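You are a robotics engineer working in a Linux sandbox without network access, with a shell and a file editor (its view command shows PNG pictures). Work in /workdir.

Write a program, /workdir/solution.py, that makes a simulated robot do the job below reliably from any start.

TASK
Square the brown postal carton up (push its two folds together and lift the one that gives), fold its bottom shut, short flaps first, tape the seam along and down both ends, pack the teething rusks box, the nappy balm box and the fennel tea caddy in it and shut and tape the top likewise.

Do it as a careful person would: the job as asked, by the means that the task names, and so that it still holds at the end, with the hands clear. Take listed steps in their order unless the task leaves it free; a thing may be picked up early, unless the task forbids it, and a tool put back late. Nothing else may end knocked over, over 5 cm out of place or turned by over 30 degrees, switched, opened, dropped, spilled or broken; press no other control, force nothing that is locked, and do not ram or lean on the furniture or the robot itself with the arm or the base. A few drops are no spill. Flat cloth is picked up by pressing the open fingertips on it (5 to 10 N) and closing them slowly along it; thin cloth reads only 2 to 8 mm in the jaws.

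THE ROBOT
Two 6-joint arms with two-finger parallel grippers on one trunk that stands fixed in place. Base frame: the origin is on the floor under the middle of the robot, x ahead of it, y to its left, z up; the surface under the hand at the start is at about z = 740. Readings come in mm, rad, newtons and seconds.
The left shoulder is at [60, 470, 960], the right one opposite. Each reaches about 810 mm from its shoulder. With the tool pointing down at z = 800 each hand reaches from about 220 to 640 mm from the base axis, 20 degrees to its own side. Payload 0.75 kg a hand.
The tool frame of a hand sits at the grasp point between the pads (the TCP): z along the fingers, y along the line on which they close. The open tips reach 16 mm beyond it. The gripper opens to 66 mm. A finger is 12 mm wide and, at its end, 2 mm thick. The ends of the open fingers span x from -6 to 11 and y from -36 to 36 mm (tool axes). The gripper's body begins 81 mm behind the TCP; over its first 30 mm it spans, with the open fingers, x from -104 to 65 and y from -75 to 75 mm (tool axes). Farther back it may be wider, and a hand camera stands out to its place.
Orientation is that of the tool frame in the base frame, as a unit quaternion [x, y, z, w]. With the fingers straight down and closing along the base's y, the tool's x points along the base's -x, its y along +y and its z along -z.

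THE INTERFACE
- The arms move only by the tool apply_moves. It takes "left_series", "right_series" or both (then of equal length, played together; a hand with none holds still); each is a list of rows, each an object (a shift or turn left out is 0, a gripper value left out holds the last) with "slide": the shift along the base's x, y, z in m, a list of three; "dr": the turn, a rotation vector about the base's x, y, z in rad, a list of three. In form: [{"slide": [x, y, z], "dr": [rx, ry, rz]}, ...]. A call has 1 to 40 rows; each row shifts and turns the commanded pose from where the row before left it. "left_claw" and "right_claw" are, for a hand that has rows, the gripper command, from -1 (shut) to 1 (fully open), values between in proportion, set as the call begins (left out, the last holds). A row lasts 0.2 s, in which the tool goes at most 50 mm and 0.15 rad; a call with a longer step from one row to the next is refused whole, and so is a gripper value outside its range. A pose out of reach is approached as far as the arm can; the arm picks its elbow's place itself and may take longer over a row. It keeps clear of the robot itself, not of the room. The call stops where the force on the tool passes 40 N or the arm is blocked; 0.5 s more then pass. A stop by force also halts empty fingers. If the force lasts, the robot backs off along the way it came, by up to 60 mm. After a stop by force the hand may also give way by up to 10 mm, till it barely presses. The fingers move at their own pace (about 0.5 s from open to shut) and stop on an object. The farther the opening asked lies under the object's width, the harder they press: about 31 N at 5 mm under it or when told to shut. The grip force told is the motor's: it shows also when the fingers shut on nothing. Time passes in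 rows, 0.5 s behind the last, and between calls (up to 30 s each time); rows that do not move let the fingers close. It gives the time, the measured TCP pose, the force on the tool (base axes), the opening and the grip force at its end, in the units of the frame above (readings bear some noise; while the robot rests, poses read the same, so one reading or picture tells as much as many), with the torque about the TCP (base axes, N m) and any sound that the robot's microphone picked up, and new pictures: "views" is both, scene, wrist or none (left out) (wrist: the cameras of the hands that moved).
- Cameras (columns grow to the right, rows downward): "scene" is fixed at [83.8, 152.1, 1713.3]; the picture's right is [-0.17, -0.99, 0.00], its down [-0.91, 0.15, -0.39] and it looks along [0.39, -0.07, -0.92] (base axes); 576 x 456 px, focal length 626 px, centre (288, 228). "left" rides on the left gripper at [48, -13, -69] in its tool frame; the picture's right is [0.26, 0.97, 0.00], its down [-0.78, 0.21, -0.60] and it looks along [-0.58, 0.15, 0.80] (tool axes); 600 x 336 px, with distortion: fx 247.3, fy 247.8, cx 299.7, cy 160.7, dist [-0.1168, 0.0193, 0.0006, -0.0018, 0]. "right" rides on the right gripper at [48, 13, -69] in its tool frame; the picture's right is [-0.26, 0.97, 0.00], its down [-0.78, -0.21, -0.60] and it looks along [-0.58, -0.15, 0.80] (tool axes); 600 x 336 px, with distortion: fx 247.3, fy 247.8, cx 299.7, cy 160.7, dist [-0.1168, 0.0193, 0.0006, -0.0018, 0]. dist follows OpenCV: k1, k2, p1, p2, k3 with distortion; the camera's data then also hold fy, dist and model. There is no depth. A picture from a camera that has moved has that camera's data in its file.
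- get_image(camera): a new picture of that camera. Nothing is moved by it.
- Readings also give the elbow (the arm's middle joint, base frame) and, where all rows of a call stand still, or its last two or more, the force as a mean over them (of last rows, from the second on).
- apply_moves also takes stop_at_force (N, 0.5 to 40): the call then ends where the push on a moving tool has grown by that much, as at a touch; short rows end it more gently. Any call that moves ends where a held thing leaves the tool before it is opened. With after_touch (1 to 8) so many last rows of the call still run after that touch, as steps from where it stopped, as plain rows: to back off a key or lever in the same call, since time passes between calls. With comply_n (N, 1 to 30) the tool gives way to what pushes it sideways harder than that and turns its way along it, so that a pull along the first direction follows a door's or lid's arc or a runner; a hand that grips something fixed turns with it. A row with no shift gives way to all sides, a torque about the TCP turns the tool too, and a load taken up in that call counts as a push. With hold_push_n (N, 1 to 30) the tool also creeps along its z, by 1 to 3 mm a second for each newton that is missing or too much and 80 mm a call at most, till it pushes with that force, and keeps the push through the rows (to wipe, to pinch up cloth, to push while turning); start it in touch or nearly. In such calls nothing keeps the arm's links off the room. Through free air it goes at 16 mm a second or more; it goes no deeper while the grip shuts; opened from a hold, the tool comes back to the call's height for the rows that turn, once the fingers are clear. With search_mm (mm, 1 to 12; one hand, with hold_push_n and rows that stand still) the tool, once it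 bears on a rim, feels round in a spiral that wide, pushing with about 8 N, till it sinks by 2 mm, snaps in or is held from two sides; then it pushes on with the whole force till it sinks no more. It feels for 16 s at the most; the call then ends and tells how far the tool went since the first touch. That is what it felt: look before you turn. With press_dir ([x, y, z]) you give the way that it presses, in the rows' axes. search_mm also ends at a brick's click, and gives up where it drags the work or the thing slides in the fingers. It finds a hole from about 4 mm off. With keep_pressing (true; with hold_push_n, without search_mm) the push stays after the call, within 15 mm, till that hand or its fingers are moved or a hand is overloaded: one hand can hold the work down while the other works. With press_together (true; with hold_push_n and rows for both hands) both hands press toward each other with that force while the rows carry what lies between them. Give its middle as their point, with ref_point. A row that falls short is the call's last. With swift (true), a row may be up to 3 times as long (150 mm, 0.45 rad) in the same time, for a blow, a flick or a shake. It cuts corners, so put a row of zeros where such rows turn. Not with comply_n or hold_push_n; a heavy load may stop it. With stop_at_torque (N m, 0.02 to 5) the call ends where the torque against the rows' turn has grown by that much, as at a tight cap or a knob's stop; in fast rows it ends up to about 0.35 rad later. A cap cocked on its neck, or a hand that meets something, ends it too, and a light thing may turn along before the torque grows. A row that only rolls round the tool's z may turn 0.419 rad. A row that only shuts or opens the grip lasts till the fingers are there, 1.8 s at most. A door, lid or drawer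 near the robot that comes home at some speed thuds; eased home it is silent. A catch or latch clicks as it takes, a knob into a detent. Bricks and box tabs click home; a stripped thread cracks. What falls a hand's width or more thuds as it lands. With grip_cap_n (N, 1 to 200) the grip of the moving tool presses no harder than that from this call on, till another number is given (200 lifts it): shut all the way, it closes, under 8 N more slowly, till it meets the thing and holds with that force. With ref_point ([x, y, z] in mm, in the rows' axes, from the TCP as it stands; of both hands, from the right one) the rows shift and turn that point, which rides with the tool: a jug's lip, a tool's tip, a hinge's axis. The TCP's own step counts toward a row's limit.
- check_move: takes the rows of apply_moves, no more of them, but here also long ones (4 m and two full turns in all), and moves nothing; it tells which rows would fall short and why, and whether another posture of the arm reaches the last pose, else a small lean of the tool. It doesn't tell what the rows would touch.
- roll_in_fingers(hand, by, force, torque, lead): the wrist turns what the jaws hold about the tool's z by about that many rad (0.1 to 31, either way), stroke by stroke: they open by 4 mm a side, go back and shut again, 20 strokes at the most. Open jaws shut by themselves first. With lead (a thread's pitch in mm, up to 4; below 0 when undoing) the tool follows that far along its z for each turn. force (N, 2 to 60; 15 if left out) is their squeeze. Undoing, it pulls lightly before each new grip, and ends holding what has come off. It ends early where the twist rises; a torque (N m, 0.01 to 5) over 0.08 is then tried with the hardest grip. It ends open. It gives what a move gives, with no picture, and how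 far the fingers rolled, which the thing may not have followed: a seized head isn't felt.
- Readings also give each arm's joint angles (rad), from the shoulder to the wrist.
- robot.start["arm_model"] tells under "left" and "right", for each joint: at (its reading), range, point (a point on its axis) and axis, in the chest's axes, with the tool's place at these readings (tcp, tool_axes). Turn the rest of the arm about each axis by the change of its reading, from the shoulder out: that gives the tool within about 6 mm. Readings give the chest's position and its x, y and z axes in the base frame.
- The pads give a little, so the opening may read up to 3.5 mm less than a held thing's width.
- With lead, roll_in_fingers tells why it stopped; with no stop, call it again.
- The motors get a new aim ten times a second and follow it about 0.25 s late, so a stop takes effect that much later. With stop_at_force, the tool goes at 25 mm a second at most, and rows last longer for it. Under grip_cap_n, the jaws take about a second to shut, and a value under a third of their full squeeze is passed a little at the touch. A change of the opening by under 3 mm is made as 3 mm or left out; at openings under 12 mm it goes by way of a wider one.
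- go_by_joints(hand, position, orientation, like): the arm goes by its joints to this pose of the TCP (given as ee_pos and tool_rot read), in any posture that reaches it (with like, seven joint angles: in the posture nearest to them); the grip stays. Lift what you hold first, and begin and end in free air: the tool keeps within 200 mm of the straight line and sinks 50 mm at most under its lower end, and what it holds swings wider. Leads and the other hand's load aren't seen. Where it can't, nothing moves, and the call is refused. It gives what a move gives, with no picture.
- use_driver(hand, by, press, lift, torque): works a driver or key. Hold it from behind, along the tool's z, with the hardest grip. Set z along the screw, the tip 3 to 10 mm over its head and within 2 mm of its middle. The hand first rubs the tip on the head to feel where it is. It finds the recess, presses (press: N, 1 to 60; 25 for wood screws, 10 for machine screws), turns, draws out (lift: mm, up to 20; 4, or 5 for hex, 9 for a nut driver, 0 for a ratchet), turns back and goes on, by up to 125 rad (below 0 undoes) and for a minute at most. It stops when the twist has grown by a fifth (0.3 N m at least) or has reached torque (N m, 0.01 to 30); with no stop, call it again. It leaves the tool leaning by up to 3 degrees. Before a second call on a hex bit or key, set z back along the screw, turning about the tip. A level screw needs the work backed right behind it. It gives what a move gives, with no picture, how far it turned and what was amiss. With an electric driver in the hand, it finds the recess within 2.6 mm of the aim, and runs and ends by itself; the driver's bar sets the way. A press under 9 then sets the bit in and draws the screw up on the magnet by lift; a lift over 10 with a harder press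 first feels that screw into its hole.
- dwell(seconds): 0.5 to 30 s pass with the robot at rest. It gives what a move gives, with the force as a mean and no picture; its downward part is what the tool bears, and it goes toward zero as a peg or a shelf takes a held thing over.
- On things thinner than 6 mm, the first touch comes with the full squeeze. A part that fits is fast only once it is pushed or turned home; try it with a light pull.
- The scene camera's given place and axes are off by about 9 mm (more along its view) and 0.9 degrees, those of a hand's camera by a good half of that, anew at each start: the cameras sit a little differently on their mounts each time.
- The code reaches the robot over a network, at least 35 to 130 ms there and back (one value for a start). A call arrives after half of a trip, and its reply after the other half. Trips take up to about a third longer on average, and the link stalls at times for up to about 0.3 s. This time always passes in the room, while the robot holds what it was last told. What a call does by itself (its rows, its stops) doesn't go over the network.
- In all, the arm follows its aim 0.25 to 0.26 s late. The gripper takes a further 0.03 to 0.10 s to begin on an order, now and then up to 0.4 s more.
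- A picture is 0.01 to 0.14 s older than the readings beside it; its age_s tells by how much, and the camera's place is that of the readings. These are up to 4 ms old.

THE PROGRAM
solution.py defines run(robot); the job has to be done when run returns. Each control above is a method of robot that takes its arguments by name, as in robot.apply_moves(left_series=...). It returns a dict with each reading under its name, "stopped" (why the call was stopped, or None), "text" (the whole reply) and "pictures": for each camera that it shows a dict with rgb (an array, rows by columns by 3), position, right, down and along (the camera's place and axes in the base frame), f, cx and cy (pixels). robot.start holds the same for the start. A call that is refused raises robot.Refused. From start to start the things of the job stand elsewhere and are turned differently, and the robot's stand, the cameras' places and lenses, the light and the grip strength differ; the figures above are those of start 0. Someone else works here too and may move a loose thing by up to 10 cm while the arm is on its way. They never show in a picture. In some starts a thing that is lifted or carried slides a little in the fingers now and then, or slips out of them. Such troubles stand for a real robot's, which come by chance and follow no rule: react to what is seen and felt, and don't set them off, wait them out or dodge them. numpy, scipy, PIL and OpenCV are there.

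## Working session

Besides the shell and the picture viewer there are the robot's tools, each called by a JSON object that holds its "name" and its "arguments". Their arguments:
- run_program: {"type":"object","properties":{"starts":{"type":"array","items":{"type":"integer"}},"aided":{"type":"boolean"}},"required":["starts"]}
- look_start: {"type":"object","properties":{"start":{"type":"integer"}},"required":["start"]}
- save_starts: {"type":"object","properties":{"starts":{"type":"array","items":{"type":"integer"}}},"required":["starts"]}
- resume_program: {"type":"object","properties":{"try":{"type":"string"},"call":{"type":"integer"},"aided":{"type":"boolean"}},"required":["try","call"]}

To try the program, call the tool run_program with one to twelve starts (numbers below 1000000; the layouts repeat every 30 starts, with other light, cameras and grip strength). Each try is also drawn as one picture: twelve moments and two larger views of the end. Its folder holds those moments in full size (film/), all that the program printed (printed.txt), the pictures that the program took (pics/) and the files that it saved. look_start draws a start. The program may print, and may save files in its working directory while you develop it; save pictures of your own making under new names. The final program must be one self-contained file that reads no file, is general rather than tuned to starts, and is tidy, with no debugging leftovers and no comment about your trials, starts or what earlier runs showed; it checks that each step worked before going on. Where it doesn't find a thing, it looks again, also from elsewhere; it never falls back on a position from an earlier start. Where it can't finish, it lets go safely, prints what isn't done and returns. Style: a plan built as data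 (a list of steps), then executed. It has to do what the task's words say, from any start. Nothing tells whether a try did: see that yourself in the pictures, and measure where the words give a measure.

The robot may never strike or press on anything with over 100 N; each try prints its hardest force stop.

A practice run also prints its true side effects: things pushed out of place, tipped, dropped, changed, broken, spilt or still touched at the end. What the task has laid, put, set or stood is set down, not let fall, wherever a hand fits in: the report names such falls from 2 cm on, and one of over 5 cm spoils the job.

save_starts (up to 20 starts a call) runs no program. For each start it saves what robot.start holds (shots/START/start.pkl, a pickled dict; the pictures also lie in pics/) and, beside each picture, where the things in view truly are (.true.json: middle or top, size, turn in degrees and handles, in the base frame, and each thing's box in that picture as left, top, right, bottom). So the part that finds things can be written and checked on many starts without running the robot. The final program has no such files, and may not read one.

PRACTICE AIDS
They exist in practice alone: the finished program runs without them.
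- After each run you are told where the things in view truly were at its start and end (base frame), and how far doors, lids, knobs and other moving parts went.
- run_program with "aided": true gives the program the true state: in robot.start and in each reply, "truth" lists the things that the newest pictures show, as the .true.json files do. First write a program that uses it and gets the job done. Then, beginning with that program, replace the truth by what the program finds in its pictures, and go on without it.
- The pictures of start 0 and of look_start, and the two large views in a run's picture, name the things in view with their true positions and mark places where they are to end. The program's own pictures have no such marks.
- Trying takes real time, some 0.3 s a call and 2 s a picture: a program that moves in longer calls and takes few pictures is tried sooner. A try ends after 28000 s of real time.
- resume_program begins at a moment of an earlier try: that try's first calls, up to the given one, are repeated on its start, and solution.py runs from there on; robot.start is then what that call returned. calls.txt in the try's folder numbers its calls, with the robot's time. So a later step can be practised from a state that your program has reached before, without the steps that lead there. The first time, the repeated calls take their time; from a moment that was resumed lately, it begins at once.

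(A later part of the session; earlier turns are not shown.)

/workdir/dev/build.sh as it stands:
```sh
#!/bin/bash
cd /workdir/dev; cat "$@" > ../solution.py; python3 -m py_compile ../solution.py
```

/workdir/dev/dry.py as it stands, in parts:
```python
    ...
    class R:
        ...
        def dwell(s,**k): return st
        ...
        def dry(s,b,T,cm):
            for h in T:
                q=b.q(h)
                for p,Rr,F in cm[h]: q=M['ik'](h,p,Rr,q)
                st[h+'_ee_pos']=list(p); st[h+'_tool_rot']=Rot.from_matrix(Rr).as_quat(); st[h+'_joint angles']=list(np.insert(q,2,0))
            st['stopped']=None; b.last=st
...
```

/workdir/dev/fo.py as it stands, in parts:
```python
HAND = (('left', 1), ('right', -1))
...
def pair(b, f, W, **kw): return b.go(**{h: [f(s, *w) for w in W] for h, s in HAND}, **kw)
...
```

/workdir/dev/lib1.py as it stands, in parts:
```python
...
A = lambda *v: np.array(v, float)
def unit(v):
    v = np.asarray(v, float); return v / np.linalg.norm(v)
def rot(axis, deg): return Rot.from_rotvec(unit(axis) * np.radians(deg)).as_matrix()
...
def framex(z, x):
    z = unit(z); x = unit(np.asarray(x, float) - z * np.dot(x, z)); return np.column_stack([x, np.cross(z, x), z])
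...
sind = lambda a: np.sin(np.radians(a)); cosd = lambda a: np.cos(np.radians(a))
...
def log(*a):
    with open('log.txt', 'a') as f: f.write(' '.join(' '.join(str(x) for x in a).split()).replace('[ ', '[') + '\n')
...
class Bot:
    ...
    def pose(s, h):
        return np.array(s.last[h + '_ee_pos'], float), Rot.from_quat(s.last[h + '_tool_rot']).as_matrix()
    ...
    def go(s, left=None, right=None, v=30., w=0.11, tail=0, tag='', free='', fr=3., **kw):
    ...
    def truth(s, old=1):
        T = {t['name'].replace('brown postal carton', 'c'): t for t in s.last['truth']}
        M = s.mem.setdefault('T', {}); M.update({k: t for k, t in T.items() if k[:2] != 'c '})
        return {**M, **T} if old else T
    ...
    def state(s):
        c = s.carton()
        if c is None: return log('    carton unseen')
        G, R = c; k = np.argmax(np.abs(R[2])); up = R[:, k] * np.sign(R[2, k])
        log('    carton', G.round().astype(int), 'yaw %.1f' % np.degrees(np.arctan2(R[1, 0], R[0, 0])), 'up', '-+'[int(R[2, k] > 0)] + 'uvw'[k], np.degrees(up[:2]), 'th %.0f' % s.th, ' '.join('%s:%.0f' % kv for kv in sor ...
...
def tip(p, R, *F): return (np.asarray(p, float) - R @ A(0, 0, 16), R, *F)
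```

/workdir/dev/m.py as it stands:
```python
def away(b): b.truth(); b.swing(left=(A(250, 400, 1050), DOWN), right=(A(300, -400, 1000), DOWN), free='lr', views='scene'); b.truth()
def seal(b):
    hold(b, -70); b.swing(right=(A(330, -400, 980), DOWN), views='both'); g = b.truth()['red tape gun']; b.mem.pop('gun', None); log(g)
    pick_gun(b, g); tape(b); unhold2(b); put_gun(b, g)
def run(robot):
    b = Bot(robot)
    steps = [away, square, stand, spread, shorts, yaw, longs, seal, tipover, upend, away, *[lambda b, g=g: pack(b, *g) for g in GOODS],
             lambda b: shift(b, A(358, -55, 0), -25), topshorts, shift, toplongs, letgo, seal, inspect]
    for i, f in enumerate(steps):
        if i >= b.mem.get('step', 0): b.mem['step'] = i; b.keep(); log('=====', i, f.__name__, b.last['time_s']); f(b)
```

{"name": "run_program", "arguments": {"starts": [3,10], "aided": true}}

```text
start 3: the program crashed; ended at 138 s after 33 calls; force stops 0; side effects: none; picture: runs/065_start3/film.png
truly, at the start (base frame, mm): brown postal carton middle [441.0, 16.0, 742.0], turned -91.0 degrees; teething rusks box middle [494.0, 307.0, 779.0], turned -87.0 degrees; brown postal carton inside top [397.0, 17.0, 828.0], turned -91.0 degrees; nappy balm box middle [319.0, 299.0, 761.0], turned -83.0 degrees; fennel tea caddy middle [407.0, 303.0, 780.0], turned -87.0 degrees; brown postal carton front bottom flap middle [348.0, 18.0, 742.0], turned to 0.0 degrees (shut 90.0, open 0.0); brown postal carton left bottom flap middle [352.0, 53.0, 749.0], turned to 0.0 degrees (shut 90.0, open 0.0); brown postal carton back bottom flap middle [345.0, -152.0, 752.0], turned to 0.0 degrees (shut 90.0, open 0.0); brown postal carton left wall middle [442.0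, 52.0, 749.0], turned to 2.0 degrees (shut 90.0, open 0.0); brown postal carton back wall middle [439.0, -153.0, 752.0], turned to 178.0 degrees (shut 90.0, open 0.0); brown postal carton front top flap middle [535.0, 15.0, 742.0], turned to 0.0 degrees (shut 90.0, open 0.0); brown postal carton left top flap middle [532.0, 50.0, 749.0], turned to 0.0 degrees (shut 90.0, open 0.0); brown postal carton back top flap middle [533.0, -155.0, 752.0], turned to 0.0 degrees (shut 90.0, open 0.0); cream goods tray middle [409.0, 303.0, 747.0], turned -87.0 degrees; red tape gun middle [460.0, -416.0, 769.0], turned 31.0 degrees
truly, at the end (base frame, mm): brown postal carton middle [268.0, -24.0, 876.0], turned -87.0 degrees; teething rusks box middle [494.0, 307.0, 779.0], turned -87.0 degrees; brown postal carton inside top [355.0, -19.0, 921.0], turned -87.0 degrees; nappy balm box middle [319.0, 299.0, 761.0], turned -83.0 degrees; fennel tea caddy middle [407.0, 303.0, 780.0], turned -87.0 degrees; brown postal carton right bottom flap middle [360.0, -154.0, 966.0], turned to -0.0 degrees (shut 90.0, open 0.0); brown postal carton left bottom flap middle [349.0, 88.0, 966.0], turned to 1.6 degrees (shut 90.0, open 0.0); brown postal carton back bottom flap middle [441.0, -41.0, 970.0], turned to 0.0 degrees (shut 90.0, open 0.0); brown postal carton right wall middle [360.0, -154.0, 876.0], turned to 81.1 degrees (shut 90.0, open 0.0); brown postal carton left wall middle [349.0, 89.0, 876.0], turned to 81.1 degrees (shut 90.0, open 0.0); brown postal carton back wall middle [441.0, -41.0, 876.0], turned to 98.9 degrees (shut 90.0, open 0.0); brown postal carton front bottom flap middle [268.0, -24.0, 970.0], turned to 0.0 degrees (shut 90.0, open 0.0); brown postal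 carton right top flap middle [360.0, -154.0, 787.0], turned to 0.0 degrees (shut 90.0, open 0.0); brown postal carton left top flap middle [349.0, 89.0, 787.0], turned to -0.0 degrees (shut 90.0, open 0.0); brown postal carton back top flap middle [441.0, -41.0, 783.0], turned to 0.1 degrees (shut 90.0, open 0.0); brown postal carton front top flap middle [269.0, -24.0, 783.0], turned to 0.9 degrees (shut 90.0, open 0.0)
truly, parts that move: brown postal carton front bottom flap turns from 90 (shut) to 0 (open) degrees: 0 at the start, 0 to 0 on the way, 0 at the end; brown postal carton left bottom flap turns from 90 (shut) to 0 (open) degrees: 0 at the start, 0 to 1.6 on the way, 1.6 at the end; brown postal carton back bottom flap turns from 90 (shut) to 0 (open) degrees: 0 at the start, 0 to 0 on the way, 0 at the end; brown postal carton left wall turns from 90 (shut) to 0 (open) degrees: 2 at the start, 2 to 132.9 on the way, 81.1 at the end; brown postal carton back wall turns from 90 (shut) to 0 (open) degrees: 178 at the start, 47.1 to 178 on the way, 98.9 at the end; brown postal carton front top flap turns from 90 (shut) to 0 (open) degrees: 0 at the start, 0 to 1 on the way, 0.9 at the end; brown postal carton left top flap turns from 90 (shut) to 0 (open) degrees: 0 at the start, 0 to 0 on the way, -0 at the end; brown postal carton back top flap turns from 90 (shut) to 0 (open) degrees: 0 at the start, 0 to 0.1 on the way, 0.1 at the end
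Traceback (most recent call last):
  File "solution.py", line 489, in run
    if i >= b.mem.get('step', 0): b.mem['step'] = i; b.keep(); log('=====', i, f.__name__, b.last['time_s']); f(b)
                                                                                                              ~^^^
  File "solution.py", line 255, in stand
    two([(P, R1, 45)], v=15, tail=1)
    ~~~^^^^^^^^^^^^^^^^^^^^^^^^^^^^^
  File "solution.py", line 242, in <lambda>
    two = lambda W, **kw: b.go(left=[pinch(*w[:2], -1, back=w[2]) for w in W], right=[pinch(*w[:2], 1, back=w[2]) for w in W], **kw)
                          ~~~~^^^^^^^^^^^^^^^^^^^^^^^^^^^^^^^^^^^^^^^^^^^^^^^^^^^^^^^^^^^^^^^^^^^^^^^^^^^^^^^^^^^^^^^^^^^^^^^^^^^^^^
  File "solution.py", line 95, in go
    if q1 is None: log('!! reach', tag, h, p); raise RuntimeError('reach ' + tag)
                                               ^^^^^^^^^^^^^^^^^^^^^^^^^^^^^^^^^^
RuntimeError: reach

start 10: the program crashed; ended at 116 s after 24 calls; force stops 0; side effects: none; picture: runs/065_start10/film.png
truly, at the start (base frame, mm): brown postal carton middle [418.0, 31.0, 742.0], turned -75.0 degrees; teething rusks box middle [473.0, 301.0, 779.0], turned -91.0 degrees; brown postal carton inside top [375.0, 19.0, 828.0], turned -75.0 degrees; nappy balm box middle [298.0, 303.0, 761.0], turned -87.0 degrees; fennel tea caddy middle [386.0, 302.0, 780.0], turned -91.0 degrees; brown postal carton front bottom flap middle [328.0, 6.0, 742.0], turned to 0.0 degrees (shut 90.0, open 0.0); brown postal carton left bottom flap middle [322.0, 41.0, 749.0], turned to 0.0 degrees (shut 90.0, open 0.0); brown postal carton left wall middle [409.0, 64.0, 749.0], turned to 2.0 degrees (shut 90.0, open 0.0); brown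 postal carton back bottom flap middle [372.0, -158.0, 752.0], turned to 0.0 degrees (shut 90.0, open 0.0); brown postal carton back wall middle [463.0, -133.0, 752.0], turned to 178.0 degrees (shut 90.0, open 0.0); brown postal carton left top flap middle [496.0, 88.0, 749.0], turned to 0.0 degrees (shut 90.0, open 0.0); brown postal carton front top flap middle [509.0, 55.0, 742.0], turned to 0.0 degrees (shut 90.0, open 0.0); brown postal carton back top flap middle [553.0, -109.0, 752.0], turned to 0.0 degrees (shut 90.0, open 0.0); cream goods tray middle [388.0, 302.0, 747.0], turned -91.0 degrees; red tape gun middle [455.0, -378.0, 769.0], turned -7.0 degrees
truly, at the end (base frame, mm): brown postal carton middle [432.0, -13.0, 742.0], turned -74.0 degrees; teething rusks box middle [473.0, 301.0, 779.0], turned -91.0 degrees; brown postal carton inside top [389.0, -25.0, 828.0], turned -74.0 degrees; nappy balm box middle [298.0, 303.0, 761.0], turned -87.0 degrees; fennel tea caddy middle [386.0, 302.0, 780.0], turned -91.0 degrees; cream goods tray middle [388.0, 302.0, 747.0], turned -91.0 degrees; brown postal carton back wall middle [478.0, -177.0, 752.0], turned to 178.0 degrees (shut 90.0, open 0.0); brown postal carton back bottom flap middle [388.0, -202.0, 752.0], turned to 0.0 degrees (shut 90.0, open 0.0); brown postal carton back top flap middle [568.0, -151.0, 752.0], turned to 0.0 degrees (shut 90.0, open 0.0); red tape gun middle [457.0, -377.0, 769.0], turned -8.0 degrees; brown postal carton front bottom flap middle [342.0, -39.0, 742.0], turned to 0.0 degrees (shut 90.0, open 0.0); brown postal carton front top flap middle [522.0, 12.0, 742.0], turned to 0.0 degrees (shut 90.0, open 0.0); brown postal carton left wall middle [422.0, 20.0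, 749.0], turned to 2.0 degrees (shut 90.0, open 0.0); brown postal carton left bottom flap middle [336.0, -4.0, 749.0], turned to 0.0 degrees (shut 90.0, open 0.0); brown postal carton left top flap middle [509.0, 45.0, 749.0], turned to 0.0 degrees (shut 90.0, open 0.0); postal carton leaflet middle [776.0, -156.0, 873.0], turned -97.0 degrees
truly, parts that move: brown postal carton front bottom flap turns from 90 (shut) to 0 (open) degrees: 0 at the start, 0 to 0 on the way, 0 at the end; brown postal carton left bottom flap turns from 90 (shut) to 0 (open) degrees: 0 at the start, 0 to 0 on the way, 0 at the end; brown postal carton left wall turns from 90 (shut) to 0 (open) degrees: 2 at the start, 2 to 2 on the way, 2 at the end; brown postal carton back bottom flap turns from 90 (shut) to 0 (open) degrees: 0 at the start, 0 to 0 on the way, 0 at the end; brown postal carton back wall turns from 90 (shut) to 0 (open) degrees: 178 at the start, 178 to 178 on the way, 178 at the end; brown postal carton left top flap turns from 90 (shut) to 0 (open) degrees: 0 at the start, 0 to 0 on the way, 0 at the end; brown postal carton front top flap turns from 90 (shut) to 0 (open) degrees: 0 at the start, 0 to 0 on the way, 0 at the end; brown postal carton back top flap turns from 90 (shut) to 0 (open) degrees: 0 at the start, 0 to 0 on the way, 0 at the end
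Traceback (most recent call last):
  File "solution.py", line 489, in run
    if i >= b.mem.get('step', 0): b.mem['step'] = i; b.keep(); log('=====', i, f.__name__, b.last['time_s']); f(b)
                                                                                                              ~^^^
  File "solution.py", line 243, in stand
    two([(G + 120 * Z, R, 60), (G + 10 * Z, R, 60)], left_claw=.3, right_claw=.3, free='lr', tail=1)
    ~~~^^^^^^^^^^^^^^^^^^^^^^^^^^^^^^^^^^^^^^^^^^^^^^^^^^^^^^^^^^^^^^^^^^^^^^^^^^^^^^^^^^^^^^^^^^^^^
  File "solution.py", line 242, in <lambda>
    two = lambda W, **kw: b.go(left=[pinch(*w[:2], -1, back=w[2]) for w in W], right=[pinch(*w[:2], 1, back=w[2]) for w in W], **kw)
                          ~~~~^^^^^^^^^^^^^^^^^^^^^^^^^^^^^^^^^^^^^^^^^^^^^^^^^^^^^^^^^^^^^^^^^^^^^^^^^^^^^^^^^^^^^^^^^^^^^^^^^^^^^^
  File "solution.py", line 95, in go
    if q1 is None: log('!! reach', tag, h, p); raise RuntimeError('reach ' + tag)
                                               ^^^^^^^^^^^^^^^^^^^^^^^^^^^^^^^^^^
RuntimeError: reach
```

```bash
cd /workdir; cat runs/065_start10/log.txt | head -32; echo; grep -A30 "== 2" runs/065_start3/log.txt | tail -8;  head -16 runs/065_start3/log.txt
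```

```text
===== 0 away 0.0
1 l [251 399 1050] e [0.7 -0.8 0. ] 0.1 F [6 -2 4]
1 r [302 -400 998] e [1.7 0.3 -2.5] 0.4 F [7 3 2]
===== 1 square 4.0
2 l [383 162 843] e [-0.1 1.7 -2.1] 0.4 F [-7 6 2]
2 r [496 -265 844] e [-1.6 -0.8 -0.9] 0.3 F [-9 -3 1]
3 l [382 161 776] e [-1.7 -0.1 1. ] 0.2 F [2 -2 4]
3 r [496 -264 775] e [-1.3 0.2 0.4] 0.1 F [2 1 4]
4 l [379 161 757] e [-3.8 0.5 1.9] 0.7 F [-9 8 16]
4 r [496 -265 757] e [-0.7 -0.4 2.5] 1.2 F [-10 -3 10]
5 l [380 161 757] e [-3.6 0.4 5.7] 0.7 F [-11 11 26]
5 r [499 -264 757] e [1.5 0.2 6.4] 1.4 F [-11 -3 15]
6 l [379 162 757] e [-0.4 0.5 0.3] 0.3 F [4 -4 8]
6 r [498 -266 764] e [0.8 0.7 -1.2] 0.2 F [11 3 -7]
7 r [496 -263 763] e [-0.2 -0.7 -1.5] 0.3 F [10 2 -6]
8 r [493 -248 764] e [0.3 -2.1 -0.3] 0.3 F [-1 -2 -1]
9 l [379 162 757] e [-0.4 0.4 0.3] 0.3 F [2 2 14]
9 r [486 -233 767] e [-6.6 15.2 2.2] 1.4 F [-2 -1 -3]
carton [438 -41 748] yaw -75.4 up +w [-0.1 0.3] th 2
10 l [379 161 757] e [-0.3 0.2 0.3] 0.2 F [-6 12 18]
10 r [468 -187 796] e [-20.5 44. 7.9] 4.5 F [7 2 -6]
carton [438 -41 748] yaw -75.4 up +w [-0.1 0.3] th 2
11 16 l [379 161 758] e [-0. -0.3 0.4] 0.1 F [-2 7 12]
11 16 r [470 -194 806] e [-17.1 33.5 1.4] 3.4 F [0 2 -6]
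carton [438 -42 748] yaw -75.5 up +w [-0.1 0.3] th 2
12 24 l [380 160 758] e [0.1 -1.3 0.6] 0.3 F [-5 6 1]
12 24 r [475 -199 826] e [-10.2 20. -0.9] 2.2 F [0 1 -7]
carton [439 -43 748] yaw -75.4 up +w [-0.1 0.3] th 2
13 35 l [380 160 758] e [0.4 -1.3 0.7] 0.2 F [-4 4 -1]
13 35 r [474 -191 854] e [-6.5 12.8 -1.5] 1.5 F [1 -1 -7]
carton [439 -43 748] yaw -75.4 up +w [-0.1 0.3] th 2
14 48 l [380 160 758] e [0.6 -1.4 0.9] 0.2 F [-2 2 -2]

carton [352 -26 884] yaw -87.2 up -v [-0.5 3.3] th 86 rb:-3
30 l [412 102 997] e [-0.7 0.5 -1.9] 0.1 F [18 -16 6]
30 r [414 -145 1001] e [1.4 -2.7 2.1] 0.3 F [12 10 3]
carton [352 -21 878] yaw -86.4 up -v [-0.8 0. ] th 86
31 l [413 104 996] e [-0.3 1.5 -2.4] 0.3 F [16 -15 5]
31 r [415 -144 1000] e [1.9 -2.2 1.8] 0.4 F [4 5 1]
carton [354 -32 876] yaw -87.2 up -v [-0. -0.] th 81 lb:2
!! reach left [420.8 102. 1042.8]
===== 0 away 0.0
1 l [251 402 1050] e [0.6 1.5 0.4] 0.3 F [6 -1 4]
1 r [301 -400 996] e [1.3 -0.4 -3.9] 0.2 F [6 3 3]
===== 1 square 4.2
2 l [441 148 845] e [-2. -2.7 -0.8] 0.3 F [-9 5 2]
2 r [434 -290 843] e [-1.8 -0.3 -1.9] 0.4 F [-8 -2 3]
3 l [443 148 774] e [-0.5 -2.5 -1.7] 0.2 F [1 -1 3]
3 r [437 -291 776] e [1.3 -1.5 1.4] 0.3 F [2 0 3]
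4 l [442 152 754] e [-1.5 1.2 -1. ] 0.2 F [-2 0 3]
4 r [435 -290 756] e [-1. -0.4 0.9] 0.4 F [-5 -2 10]
5 l [441 152 752] e [-2.2 1.5 0.5] 0.4 F [-9 7 6]
5 r [435 -290 756] e [-0.8 -0.5 4.7] 0.5 F [-8 -5 16]
6 l [441 152 752] e [-2. 1.5 4.2] 0.5 F [-16 12 16]
7 l [441 152 752] e [-0.4 -0.1 0.3] 0.4 F [5 -5 12]
7 r [435 -291 764] e [-0.2 0.6 0.9] 0.1 F [7 2 -7]
8 r [434 -287 764] e [-2. 0.5 1.1] 0.4 F [-4 -1 -1]
```

View /workdir/runs/065_start10/film.png

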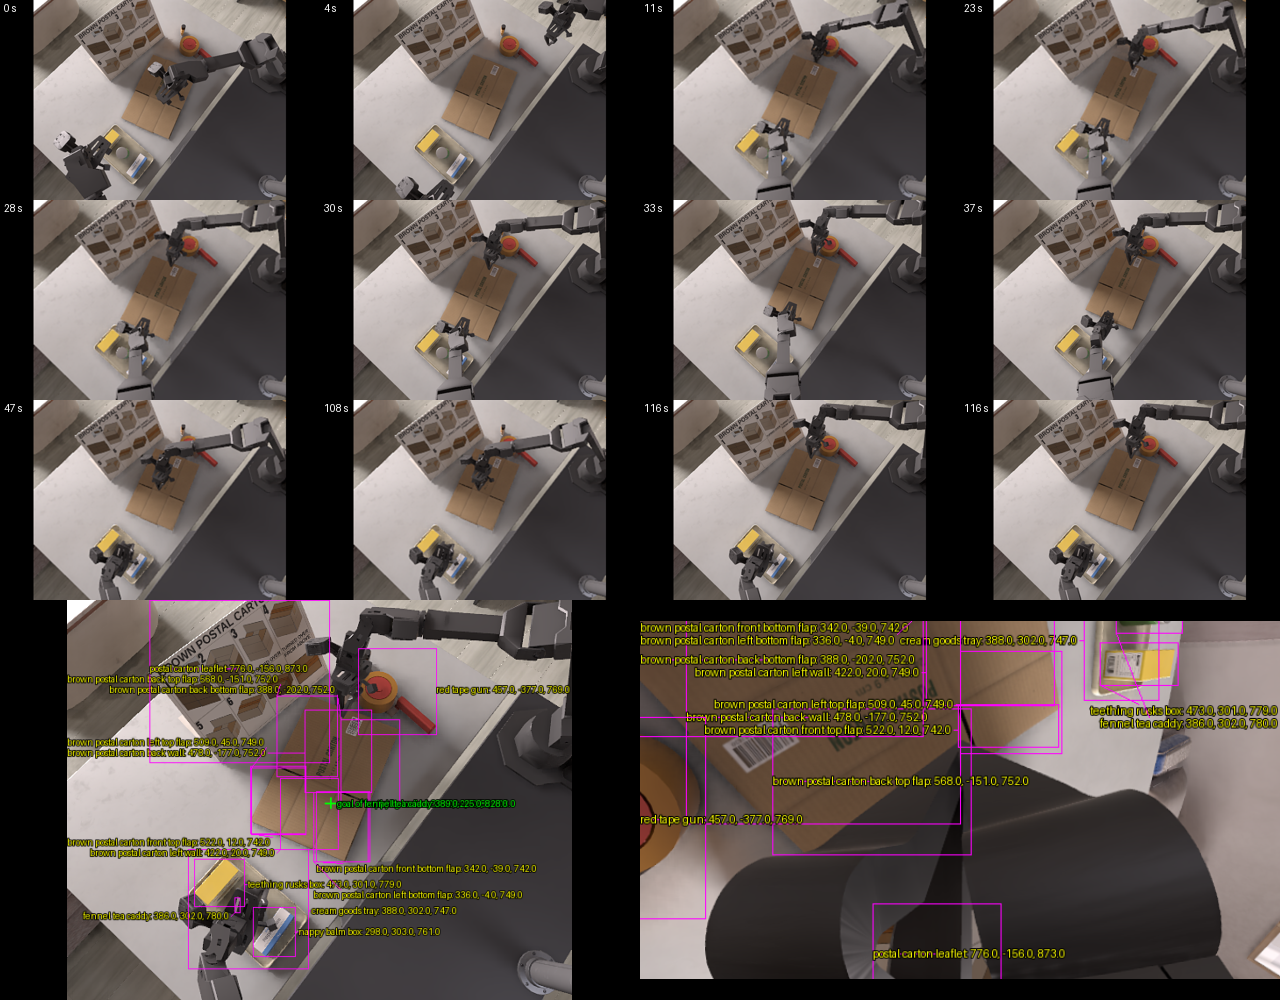

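```bash
cd /workdir/dev
cp sq.py sq_old.py; cat > sq.py <<'E'
def tipat(b, h): p, R = b.pose(h); return p + 16 * R[:, 2]
def lean(t, w): return framex(-Z * cosd(t) + w * sind(t), np.cross(Z, w) * np.sign(w[1]))
def claw(w): return min(1., w / 33 - 1)
def touch(b, T, first=4, step=4):
    z = {h: first for h in T}
    for k in range(8):
        todo = [h for h in T if k == 0 or b.pose(h)[0][2] - b.cmd[h][0][2] < 3]
        if not todo: return {h: b.pose(h)[0][2] - T[h][0][2] for h in T}
        for h in todo: z[h] -= step
        b.go(**{h: (T[h][0] + z[h] * Z, T[h][1]) for h in todo}, v=4, tail=1)
    raise RuntimeError('no touch')
def flat(b):
    c = b.truth()['c']; u = A(cosd(c['yaw']), sind(c['yaw']), 0); log('flat', c['centre'], c['yaw']); return A(*c['centre'][:2], 740), u
def drag(b, E=A(315, 20, 740)):
    C, u = flat(b); K = np.column_stack([u, np.cross(Z, u), Z]); d = -90 - np.degrees(np.arctan2(u[1], u[0]))
    def f(s, t, up=0, F=0):
        M = rot(Z, d * t) @ K; return tip(C + (E - C) * t + M @ A(85 - 110 * s, 0, 13.7 - 3 * (s > 0) + up), M @ framex(-Z, -Y), -F * Z)
    pair(b, f, [(0, 70), (0, 20)], left_claw=-1, right_claw=-1, free='lr', tail=1)
    z = touch(b, {h: f(s, 0) for h, s in HAND}); log(z); b.state()
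    g = lambda s, t, up=0, F=0: f(s, t, up + z['left' if s > 0 else 'right'], F)
    pair(b, g, [(t, 0, 8) for t in np.linspace(0, 1, 6)], v=10, tail=2); b.state()
    pair(b, g, [(1, 0, 0), (1, 15)], v=4); pair(b, g, [(1, 90)], free='lr', views='scene'); b.state()
def square(b, tl=22, tr=26, g=17):
    C, u = flat(b); v = np.cross(Z, u); RL = lambda t: lean(t, u); RR = lambda t: lean(t, -u)
    lead = lambda p, t, *F: tip(p - (g / 2 + 2) * (Z * sind(t) - u * cosd(t)), RR(t), *F)
    L = C - 122 * u - 15 * v; P = C + 292 * u - 15 * v + (g + 4) * sind(tr) * Z
    b.go(left=tip(L - 10 * u + 90 * Z, RL(tl)), right=lead(P + 10 * u + 90 * Z, tr), free='lr', tail=1, left_claw=-1, right_claw=claw(g))
    b.go(left=tip(L - 10 * u + 20 * Z, RL(tl)), right=lead(P + 10 * u + 20 * Z, tr), free='lr', v=15, tail=1); log('w', b.last['right_grip_width'])
    z = touch(b, dict(left=tip(L - 10 * u, RL(tl)), right=lead(P + 10 * u, tr))); log(z)
    pl = tipat(b, 'left'); pr = P + z['right'] * Z
    b.go(left=tip(pl, RL(tl), -8 * Z), right=[lead(pr + 10 * u, tr, -4 * Z), lead(pr - 14 * u, tr, -4 * Z)], v=3, tail=1); b.state()
    b.go(left=tip(pl, RL(tl), 3 * u - 10 * Z), right=lead(pr - 10 * u, tr, -8 * u - 4 * Z), v=2, fr=1, tail=1, views='both'); b.state()
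    pr = pr + u * ((b.pose('right')[0] - lead(pr, tr)[0]) @ u); log('fold', (pr - P) @ u)
    arc = lambda th: pr + 170 * (u * (cosd(th) - 1) + Z * (sind(th) - sind(2)))
    b.go(left=tip(pl, RL(tl), 4 * u - 10 * Z), right=[lead(arc(2), tr, -9 * u), lead(arc(5), tr, -10 * u)], v=3, tail=1); b.state()
    b.go(left=tip(pl, RL(tl), 6 * u - 12 * Z), right=lead(arc(10), 28, -12 * u), v=4, tail=1); b.state()
    for th, F, sh, t, dz in [(16, 10, 0, tl, 0), (24, 6, 0, tl, 0), (35, 4, 0, tl, 0), (48, 3, 0, tl, 1), (60, 3, 0, tl, 2), (60, 4, 1, tl, 2), (72, 2, 1, 30, 3), (85, 2, 1, 40, 4)]:
        d = unit((240 + 170 * cosd(th)) * u + 170 * sind(th) * Z); sh = sh * (80 * u + 95 * v)
        b.go(right=lead(arc(th) + sh - dz * Z, 30, -F * d), left=tip(pl + sh + (0 if th < 55 else 7) * Z, RL(t), F * u / 2 - (F * Z if th < 55 else 0)), v=6, tag=str(th)); b.state()
    zt = (b.pose('right')[0] - lead(arc(85), 30)[0])[2]
    b.go(left=[tip(pl + sh - 20 * u + 15 * Z, RL(40)), tip(pl + sh - 60 * u + 70 * Z, RL(45)), tip(pl + sh - 160 * u + 200 * Z, RL(45))], v=15, free='l'); b.state()
    b.go(right=[lead(arc(th) + sh + (zt - dz) * Z, 30) for th, dz in [(90, 5), (97, 5), (105, 4), (113, 3), (120, 1), (127, 0), (132, 0)]], v=6, tail=2); b.state()
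    if QUICK: raise RuntimeError('quick')
    for k in range(2): b.r.dwell(seconds=30)
    b.go(right=[lead(arc(th) + sh + (zt - dz) * Z, 30) for th, dz in [(125, 0), (115, 1), (105, 2), (97, 2), (91, 1)]], v=6); b.state()
    b.go(right=lead(arc(90) + sh + 20 * u + 40 * Z, 30), v=6, free='r', views='scene'); b.state()
E
sed -i 's/steps = \[away, square/steps = [away, drag, square/; s/^def run(robot):/QUICK = 1\ndef run(robot):/' m.py
cat >> m.py <<'E'
_run = run
def run(robot):
    try: _run(robot)
    except RuntimeError as e: log('FAILED', e)
E
./build.sh $(cat FILES)
```

```text
(no output)
```

{"name": "run_program", "arguments": {"starts": [10], "aided": true}}

```text
start 10: the program ran to its end; ended at 31 s after 15 calls; force stops 3, the hardest at 54 N; side effects: none; picture: runs/066_start10/film.png
truly, at the start (base frame, mm): brown postal carton middle [418.0, 31.0, 742.0], turned -75.0 degrees; teething rusks box middle [473.0, 301.0, 779.0], turned -91.0 degrees; brown postal carton inside top [375.0, 19.0, 828.0], turned -75.0 degrees; nappy balm box middle [298.0, 303.0, 761.0], turned -87.0 degrees; fennel tea caddy middle [386.0, 302.0, 780.0], turned -91.0 degrees; brown postal carton front bottom flap middle [328.0, 6.0, 742.0], turned to 0.0 degrees (shut 90.0, open 0.0); brown postal carton left bottom flap middle [322.0, 41.0, 749.0], turned to 0.0 degrees (shut 90.0, open 0.0); brown postal carton left wall middle [409.0, 64.0, 749.0], turned to 2.0 degrees (shut 90.0, open 0.0); brown postal carton back bottom flap middle [372.0, -158.0, 752.0], turned to 0.0 degrees (shut 90.0, open 0.0); brown postal carton back wall middle [463.0, -133.0, 752.0], turned to 178.0 degrees (shut 90.0, open 0.0); brown postal carton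 left top flap middle [496.0, 88.0, 749.0], turned to 0.0 degrees (shut 90.0, open 0.0); brown postal carton front top flap middle [509.0, 55.0, 742.0], turned to 0.0 degrees (shut 90.0, open 0.0); brown postal carton back top flap middle [553.0, -109.0, 752.0], turned to 0.0 degrees (shut 90.0, open 0.0); cream goods tray middle [388.0, 302.0, 747.0], turned -91.0 degrees; red tape gun middle [455.0, -378.0, 769.0], turned -7.0 degrees
truly, at the end (base frame, mm): brown postal carton middle [327.0, 20.0, 742.0], turned -90.0 degrees; teething rusks box middle [473.0, 301.0, 779.0], turned -91.0 degrees; brown postal carton inside top [282.0, 20.0, 828.0], turned -90.0 degrees; nappy balm box middle [298.0, 303.0, 761.0], turned -87.0 degrees; fennel tea caddy middle [386.0, 302.0, 780.0], turned -91.0 degrees; brown postal carton left wall middle [327.0, 55.0, 749.0], turned to 2.0 degrees (shut 90.0, open 0.0); brown postal carton right wall middle [326.0, -185.0, 745.0], turned to 2.0 degrees (shut 90.0, open 0.0); brown postal carton left bottom flap middle [237.0, 55.0, 749.0], turned to 0.0 degrees (shut 90.0, open 0.0); brown postal carton right bottom flap middle [236.0, -185.0, 745.0], turned to -0.0 degrees (shut 90.0, open 0.0); brown postal carton left top flap middle [417.0, 55.0, 749.0], turned to 0.0 degrees (shut 90.0, open 0.0); brown postal carton back wall middle [326.0, -150.0, 752.0], turned to 178.0 degrees (shut 90.0, open 0.0); brown postal carton front bottom flap middle [233.0, 20.0, 742.0], turned to 0.1 degrees (shut 90.0, open 0.0); cream goods tray middle [388.0, 302.0, 747.0], turned -91.0 degrees; brown postal carton back bottom flap middle [233.0, -150.0, 752.0], turned to 0.0 degrees (shut 90.0, open 0.0); brown postal carton front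 top flap middle [421.0, 20.0, 742.0], turned to 0.1 degrees (shut 90.0, open 0.0); red tape gun middle [455.0, -378.0, 769.0], turned -7.0 degrees
truly, parts that move: brown postal carton front bottom flap turns from 90 (shut) to 0 (open) degrees: 0 at the start, 0 to 0.1 on the way, 0.1 at the end; brown postal carton left bottom flap turns from 90 (shut) to 0 (open) degrees: 0 at the start, 0 to 0 on the way, 0 at the end; brown postal carton left wall turns from 90 (shut) to 0 (open) degrees: 2 at the start, 2 to 2 on the way, 2 at the end; brown postal carton back bottom flap turns from 90 (shut) to 0 (open) degrees: 0 at the start, 0 to 0 on the way, 0 at the end; brown postal carton back wall turns from 90 (shut) to 0 (open) degrees: 178 at the start, 178 to 178 on the way, 178 at the end; brown postal carton left top flap turns from 90 (shut) to 0 (open) degrees: 0 at the start, 0 to 0 on the way, 0 at the end; brown postal carton front top flap turns from 90 (shut) to 0 (open) degrees: 0 at the start, 0 to 0.1 on the way, 0.1 at the end; brown postal carton back top flap turns from 90 (shut) to 0 (open) degrees: 0 at the start, 0 to 0 on the way, 0 at the end
```

```bash
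cd /workdir; dev/L 4
```

```text
===== 1 drag 4.0
flat [418.0, 31.0, 742.0] -75.0
2 l [410 56 784] e [-1.9 0.9 -3. ] 0.3 F [2 -2 3]
2 r [467 -157 790] e [-1.8 0.4 0. ] 0.4 F [1 1 3]
3 l [409 56 769] e [-2.2 1. 2.2] 0.7 F [-4 4 8]
3 r [467 -157 769] e [-1.9 0.5 -0.4] 0.4 F [1 1 4]
4 l [410 56 769] e [-1.9 0.8 5.9] 0.6 F [-12 14 14]
4 r [467 -157 768] e [-1.5 0.4 2.7] 0.4 F [-1 -1 10]
5 r [467 -157 768] e [-1.2 0.4 6.6] 0.4 F [-4 -3 15]
{'left': np.float64(1.8999999999999773), 'right': np.float64(-1.400000000000091)}
carton [441 -53 747] yaw -75.0 up +w [-0.1 0.2] th 2
6 l [325 49 769] e [9.7 4.3 0.5] 1.0 F [10 -11 5]
6 r [319 -176 769] e [4.4 -1.3 0.7] 1.0 F [9 8 5]
carton [328 -65 747] yaw -90.4 up +w [0. 0.1] th 2
7 l [316 45 784] e [0.7 -0.3 0. ] 0.5 F [0 -3 -6]
7 r [314 -175 782] e [-0.7 -0. -1.4] 0.3 F [1 0 -8]
8 l [316 45 860] e [0.7 0.4 1.6] 0.5 F [0 0 -6]
8 r [314 -176 857] e [-1.4 -0.5 -1. ] 0.3 F [1 2 -7]
carton [327 -66 748] yaw -90.1 up +w [-0. 0.3] th 2
===== 2 square 20.8
flat [327.0, 20.0, 742.0] -90.0
9 l [312 157 845] e [-0.4 -0.8 -0.1] 0.5 F [7 -7 -3]
9 r [313 -299 849] e [0.7 -0.2 -0.2] 0.5 F [8 3 -5]
10 l [313 159 775] e [1. 0.7 -0.2] 0.2 F [2 -1 5]
10 r [313 -300 780] e [0.8 -1.2 0.8] 0.3 F [1 1 3]
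w 17.0
11 l [312 160 758] e [0. 1.6 2.9] 0.2 F [-6 9 18]
11 r [310 -299 758] e [-2.4 -0.7 -0.8] 0.8 F [-5 -2 6]
12 l [312 159 758] e [0.3 1.3 6.8] 0.6 F [-8 15 29]
12 r [310 -299 757] e [-2.1 -0.9 2.1] 0.6 F [-12 -8 24]
STOP stopped in row 2 (right hand): the force on the tool passed its limit at 49 N (the readings are from after the stop); the commanded pose is now the measured one
13 r [309 -300 757] e [-2.6 -1.2 6.3] 1.0 F [-4 -1 7]
STOP stopped in row 4 (right hand): the force on the tool passed its limit at 52 N (the readings are from after the stop); the commanded pose is now the measured one
14 l [315 158 758] e [2.7 0.2 11.2] 1.0 F [2 1 4]
14 r [310 -300 757] e [-2.5 -1.3 10.3] 1.2 F [-3 -1 6]
STOP stopped in row 4 (right hand): the force on the tool passed its limit at 54 N (the readings are from after the stop); the commanded pose is now the measured one
FAILED stops
```

```bash
cd /workdir/dev; python3 - <<'E'
s=open('sq.py').read()
i=s.index('def touch'); j=s.index('def flat')
s=s[:i]+'''def touch(b, T, first=7, step=2.5):
    b.go(**{h: (p + first * Z, R) for h, (p, R) in T.items()}, v=5, tail=1)
    e0 = {h: b.pose(h)[0][2] - b.cmd[h][0][2] for h in T}; F0 = {h: b.last[h + '_force'][2] for h in T}; z = {h: first for h in T}; out = {}
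    for k in range(10):
        was = {h: b.pose(h)[0][2] for h in T if h not in out}
        for h in was: z[h] -= step
        b.quiet = 1; b.go(**{h: (T[h][0] + z[h] * Z, T[h][1]) for h in was}, v=4, tail=1); b.quiet = 0
        for h in was:
            now = b.pose(h)[0][2]; F = b.last[h + '_force'][2] - F0[h]
            if F > 12 or (was[h] - now < .2 * step and now - b.cmd[h][0][2] - e0[h] > 3): out[h] = now - T[h][0][2]; log('touch', h, k, '%.1f %.1f %.1f' % (out[h], z[h], F))
        if len(out) == len(T): return out
    raise RuntimeError('no touch')
'''+s[j:]
s=s.replace("; log(z)","")
open('sq.py','w').write(s)
E
./build.sh $(cat FILES)
```

```text
(no output)
```

{"name": "run_program", "arguments": {"starts": [10], "aided": true}}

```text
start 10: the program crashed; ended at 8 s after 2 calls; force stops 0; side effects: none; picture: runs/067_start10/film.png
truly, at the start (base frame, mm): brown postal carton middle [418.0, 31.0, 742.0], turned -75.0 degrees; teething rusks box middle [473.0, 301.0, 779.0], turned -91.0 degrees; brown postal carton inside top [375.0, 19.0, 828.0], turned -75.0 degrees; nappy balm box middle [298.0, 303.0, 761.0], turned -87.0 degrees; fennel tea caddy middle [386.0, 302.0, 780.0], turned -91.0 degrees; brown postal carton front bottom flap middle [328.0, 6.0, 742.0], turned to 0.0 degrees (shut 90.0, open 0.0); brown postal carton left bottom flap middle [322.0, 41.0, 749.0], turned to 0.0 degrees (shut 90.0, open 0.0); brown postal carton left wall middle [409.0, 64.0, 749.0], turned to 2.0 degrees (shut 90.0, open 0.0); brown postal carton back bottom flap middle [372.0, -158.0, 752.0], turned to 0.0 degrees (shut 90.0, open 0.0); brown postal carton back wall middle [463.0, -133.0, 752.0], turned to 178.0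 degrees (shut 90.0, open 0.0); brown postal carton left top flap middle [496.0, 88.0, 749.0], turned to 0.0 degrees (shut 90.0, open 0.0); brown postal carton front top flap middle [509.0, 55.0, 742.0], turned to 0.0 degrees (shut 90.0, open 0.0); brown postal carton back top flap middle [553.0, -109.0, 752.0], turned to 0.0 degrees (shut 90.0, open 0.0); cream goods tray middle [388.0, 302.0, 747.0], turned -91.0 degrees; red tape gun middle [455.0, -378.0, 769.0], turned -7.0 degrees
truly, at the end (base frame, mm): brown postal carton middle [418.0, 31.0, 742.0], turned -75.0 degrees; teething rusks box middle [473.0, 301.0, 779.0], turned -91.0 degrees; nappy balm box middle [298.0, 303.0, 761.0], turned -87.0 degrees; fennel tea caddy middle [386.0, 302.0, 780.0], turned -91.0 degrees; brown postal carton left wall middle [409.0, 64.0, 749.0], turned to 2.0 degrees (shut 90.0, open 0.0); brown postal carton back wall middle [463.0, -133.0, 752.0], turned to 178.0 degrees (shut 90.0, open 0.0); brown postal carton left bottom flap middle [322.0, 41.0, 749.0], turned to 0.0 degrees (shut 90.0, open 0.0); brown postal carton left top flap middle [496.0, 88.0, 749.0], turned to 0.0 degrees (shut 90.0, open 0.0); brown postal carton back bottom flap middle [372.0, -158.0, 752.0], turned to 0.0 degrees (shut 90.0, open 0.0); brown postal carton front bottom flap middle [328.0, 6.0, 742.0], turned to 0.0 degrees (shut 90.0, open 0.0); brown postal carton back top flap middle [553.0, -109.0, 752.0], turned to 0.0 degrees (shut 90.0, open 0.0); brown postal carton front top flap middle [509.0, 55.0, 742.0], turned to 0.0 degrees (shut 90.0, open 0.0); red tape gun middle [455.0, -378.0, 769.0], turned -7.0 degrees; cream goods tray middle [388.0, 302.0, 747.0], turned -91.0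 degrees; postal carton leaflet middle [776.0, -156.0, 873.0], turned -97.0 degrees
truly, parts that move: brown postal carton front bottom flap turns from 90 (shut) to 0 (open) degrees: 0 at the start, 0 to 0 on the way, 0 at the end; brown postal carton left bottom flap turns from 90 (shut) to 0 (open) degrees: 0 at the start, 0 to 0 on the way, 0 at the end; brown postal carton left wall turns from 90 (shut) to 0 (open) degrees: 2 at the start, 2 to 2 on the way, 2 at the end; brown postal carton back bottom flap turns from 90 (shut) to 0 (open) degrees: 0 at the start, 0 to 0 on the way, 0 at the end; brown postal carton back wall turns from 90 (shut) to 0 (open) degrees: 178 at the start, 178 to 178 on the way, 178 at the end; brown postal carton left top flap turns from 90 (shut) to 0 (open) degrees: 0 at the start, 0 to 0 on the way, 0 at the end; brown postal carton front top flap turns from 90 (shut) to 0 (open) degrees: 0 at the start, 0 to 0 on the way, 0 at the end; brown postal carton back top flap turns from 90 (shut) to 0 (open) degrees: 0 at the start, 0 to 0 on the way, 0 at the end
Traceback (most recent call last):
  File "solution.py", line 494, in run
    try: _run(robot)
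         ~~~~^^^^^^^
  File "solution.py", line 491, in run
    if i >= b.mem.get('step', 0): b.mem['step'] = i; b.keep(); log('=====', i, f.__name__, b.last['time_s']); f(b)
                                                                                                              ~^^^
  File "solution.py", line 188, in drag
    z = touch(b, {h: f(s, 0) for h, s in HAND}); b.state()
  File "solution.py", line 170, in touch
    b.go(**{h: (p + first * Z, R) for h, (p, R) in T.items()}, v=5, tail=1)
                                         ^^^^^^
ValueError: too many values to unpack (expected 2)
```

```bash
cd /workdir; dev/L 4 | cut -c1-110
```

```text
===== 1 drag 4.0
flat [418.0, 31.0, 742.0] -75.0
2 l [410 56 784] e [-1.4 0.7 -3.1] 0.1 F [2 -2 3]
2 r [467 -157 790] e [-1.3 0.2 -0.2] 0.1 F [1 1 3]
```

```bash
cd /workdir/dev; sed -i 's/b.go(\*\*{h: (p + first \* Z, R) for h, (p, R) in T.items()}/b.go(**{h: (t[0] + first * Z, t[1]) for h, t in T.items()}/' sq.py
python3 - <<'E'
s=open('dry.py').read()
s=s.replace("st[h+'_ee_pos']=list(p);","p=p+np.array([0,0,max(0,744-(p+16*Rr[:,2])[2])]); st[h+'_ee_pos']=list(p);")
open('dry.py','w').write(s)
E
./build.sh $(cat FILES); python3 dry.py 067 0 v 2>&1 | tail -5
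```

```text
>> arm_model {'left': {'at': [0.34662, -0.02391, 0.0, 1.59174, 0.00017, 1.59052, 0.3447], 'range': [[-3.05433, 3.05433], [-1.81514, 1.22173], [0.0, 0.0], [0.03491, 3.10669], [-3.05433, 3.05433], [-1.8
35 l [437 267 955] e [0. 0. 0.] 0.0 F [0 1 0]
>> arm_model {'left': {'at': [0.34662, -0.02391, 0.0, 1.59174, 0.00017, 1.59052, 0.3447], 'range': [[-3.05433, 3.05433], [-1.81514, 1.22173], [0.0, 0.0], [0.03491, 3.10669], [-3.05433, 3.05433], [-1.8
36 r [520 -40 874] e [0. 0. 0.] 0.0 F [0 0 -1]
FAILED quick
```

{"name": "run_program", "arguments": {"starts": [10], "aided": true}}

```text
start 10: the program ran to its end; ended at 70 s after 33 calls; force stops 2, the hardest at 46 N; side effects: none; picture: runs/068_start10/film.png
truly, at the start (base frame, mm): brown postal carton middle [418.0, 31.0, 742.0], turned -75.0 degrees; teething rusks box middle [473.0, 301.0, 779.0], turned -91.0 degrees; brown postal carton inside top [375.0, 19.0, 828.0], turned -75.0 degrees; nappy balm box middle [298.0, 303.0, 761.0], turned -87.0 degrees; fennel tea caddy middle [386.0, 302.0, 780.0], turned -91.0 degrees; brown postal carton front bottom flap middle [328.0, 6.0, 742.0], turned to 0.0 degrees (shut 90.0, open 0.0); brown postal carton left bottom flap middle [322.0, 41.0, 749.0], turned to 0.0 degrees (shut 90.0, open 0.0); brown postal carton left wall middle [409.0, 64.0, 749.0], turned to 2.0 degrees (shut 90.0, open 0.0); brown postal carton back bottom flap middle [372.0, -158.0, 752.0], turned to 0.0 degrees (shut 90.0, open 0.0); brown postal carton back wall middle [463.0, -133.0, 752.0], turned to 178.0 degrees (shut 90.0, open 0.0); brown postal carton left top flap middle [496.0, 88.0, 749.0], turned to 0.0 degrees (shut 90.0, open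 0.0); brown postal carton front top flap middle [509.0, 55.0, 742.0], turned to 0.0 degrees (shut 90.0, open 0.0); brown postal carton back top flap middle [553.0, -109.0, 752.0], turned to 0.0 degrees (shut 90.0, open 0.0); cream goods tray middle [388.0, 302.0, 747.0], turned -91.0 degrees; red tape gun middle [455.0, -378.0, 769.0], turned -7.0 degrees
truly, at the end (base frame, mm): brown postal carton middle [370.0, 9.0, 742.0], turned -94.0 degrees; teething rusks box middle [473.0, 301.0, 779.0], turned -91.0 degrees; brown postal carton inside top [325.0, 13.0, 828.0], turned -94.0 degrees; nappy balm box middle [298.0, 303.0, 761.0], turned -87.0 degrees; fennel tea caddy middle [386.0, 302.0, 780.0], turned -91.0 degrees; brown postal carton front top flap middle [463.0, 2.0, 742.0], turned to 0.2 degrees (shut 90.0, open 0.0); brown postal carton back wall middle [357.0, -160.0, 752.0], turned to 178.0 degrees (shut 90.0, open 0.0); brown postal carton back top flap middle [450.0, -168.0, 751.0], turned to 0.4 degrees (shut 90.0, open 0.0); brown postal carton left top flap middle [462.0, 37.0, 748.0], turned to 0.2 degrees (shut 90.0, open 0.0); brown postal carton left wall middle [372.0, 44.0, 749.0], turned to 2.0 degrees (shut 90.0, open 0.0); brown postal carton front bottom flap middle [276.0, 16.0, 742.0], turned to 0.2 degrees (shut 90.0, open 0.0); brown postal carton left bottom flap middle [283.0, 51.0, 748.0], turned to 0.1 degrees (shut 90.0, open 0.0); brown postal carton back bottom flap middle [263.0, -153.0, 751.0], turned to 0.4 degrees (shut 90.0, open 0.0); cream goods tray middle [388.0, 302.0, 747.0], turned -91.0 degrees; red tape gun middle [455.0, -378.0, 769.0], turned -7.0 degrees; postal carton leaflet middle [776.0, -156.0, 873.0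], turned -97.0 degrees
truly, parts that move: brown postal carton front bottom flap turns from 90 (shut) to 0 (open) degrees: 0 at the start, 0 to 0.2 on the way, 0.2 at the end; brown postal carton left bottom flap turns from 90 (shut) to 0 (open) degrees: 0 at the start, 0 to 0.2 on the way, 0.1 at the end; brown postal carton left wall turns from 90 (shut) to 0 (open) degrees: 2 at the start, 2 to 2.1 on the way, 2 at the end; brown postal carton back bottom flap turns from 90 (shut) to 0 (open) degrees: 0 at the start, 0 to 0.4 on the way, 0.4 at the end; brown postal carton back wall turns from 90 (shut) to 0 (open) degrees: 178 at the start, 177.9 to 178 on the way, 178 at the end; brown postal carton left top flap turns from 90 (shut) to 0 (open) degrees: 0 at the start, 0 to 0.2 on the way, 0.2 at the end; brown postal carton front top flap turns from 90 (shut) to 0 (open) degrees: 0 at the start, 0 to 0.2 on the way, 0.2 at the end; brown postal carton back top flap turns from 90 (shut) to 0 (open) degrees: 0 at the start, 0 to 0.4 on the way, 0.4 at the end
```

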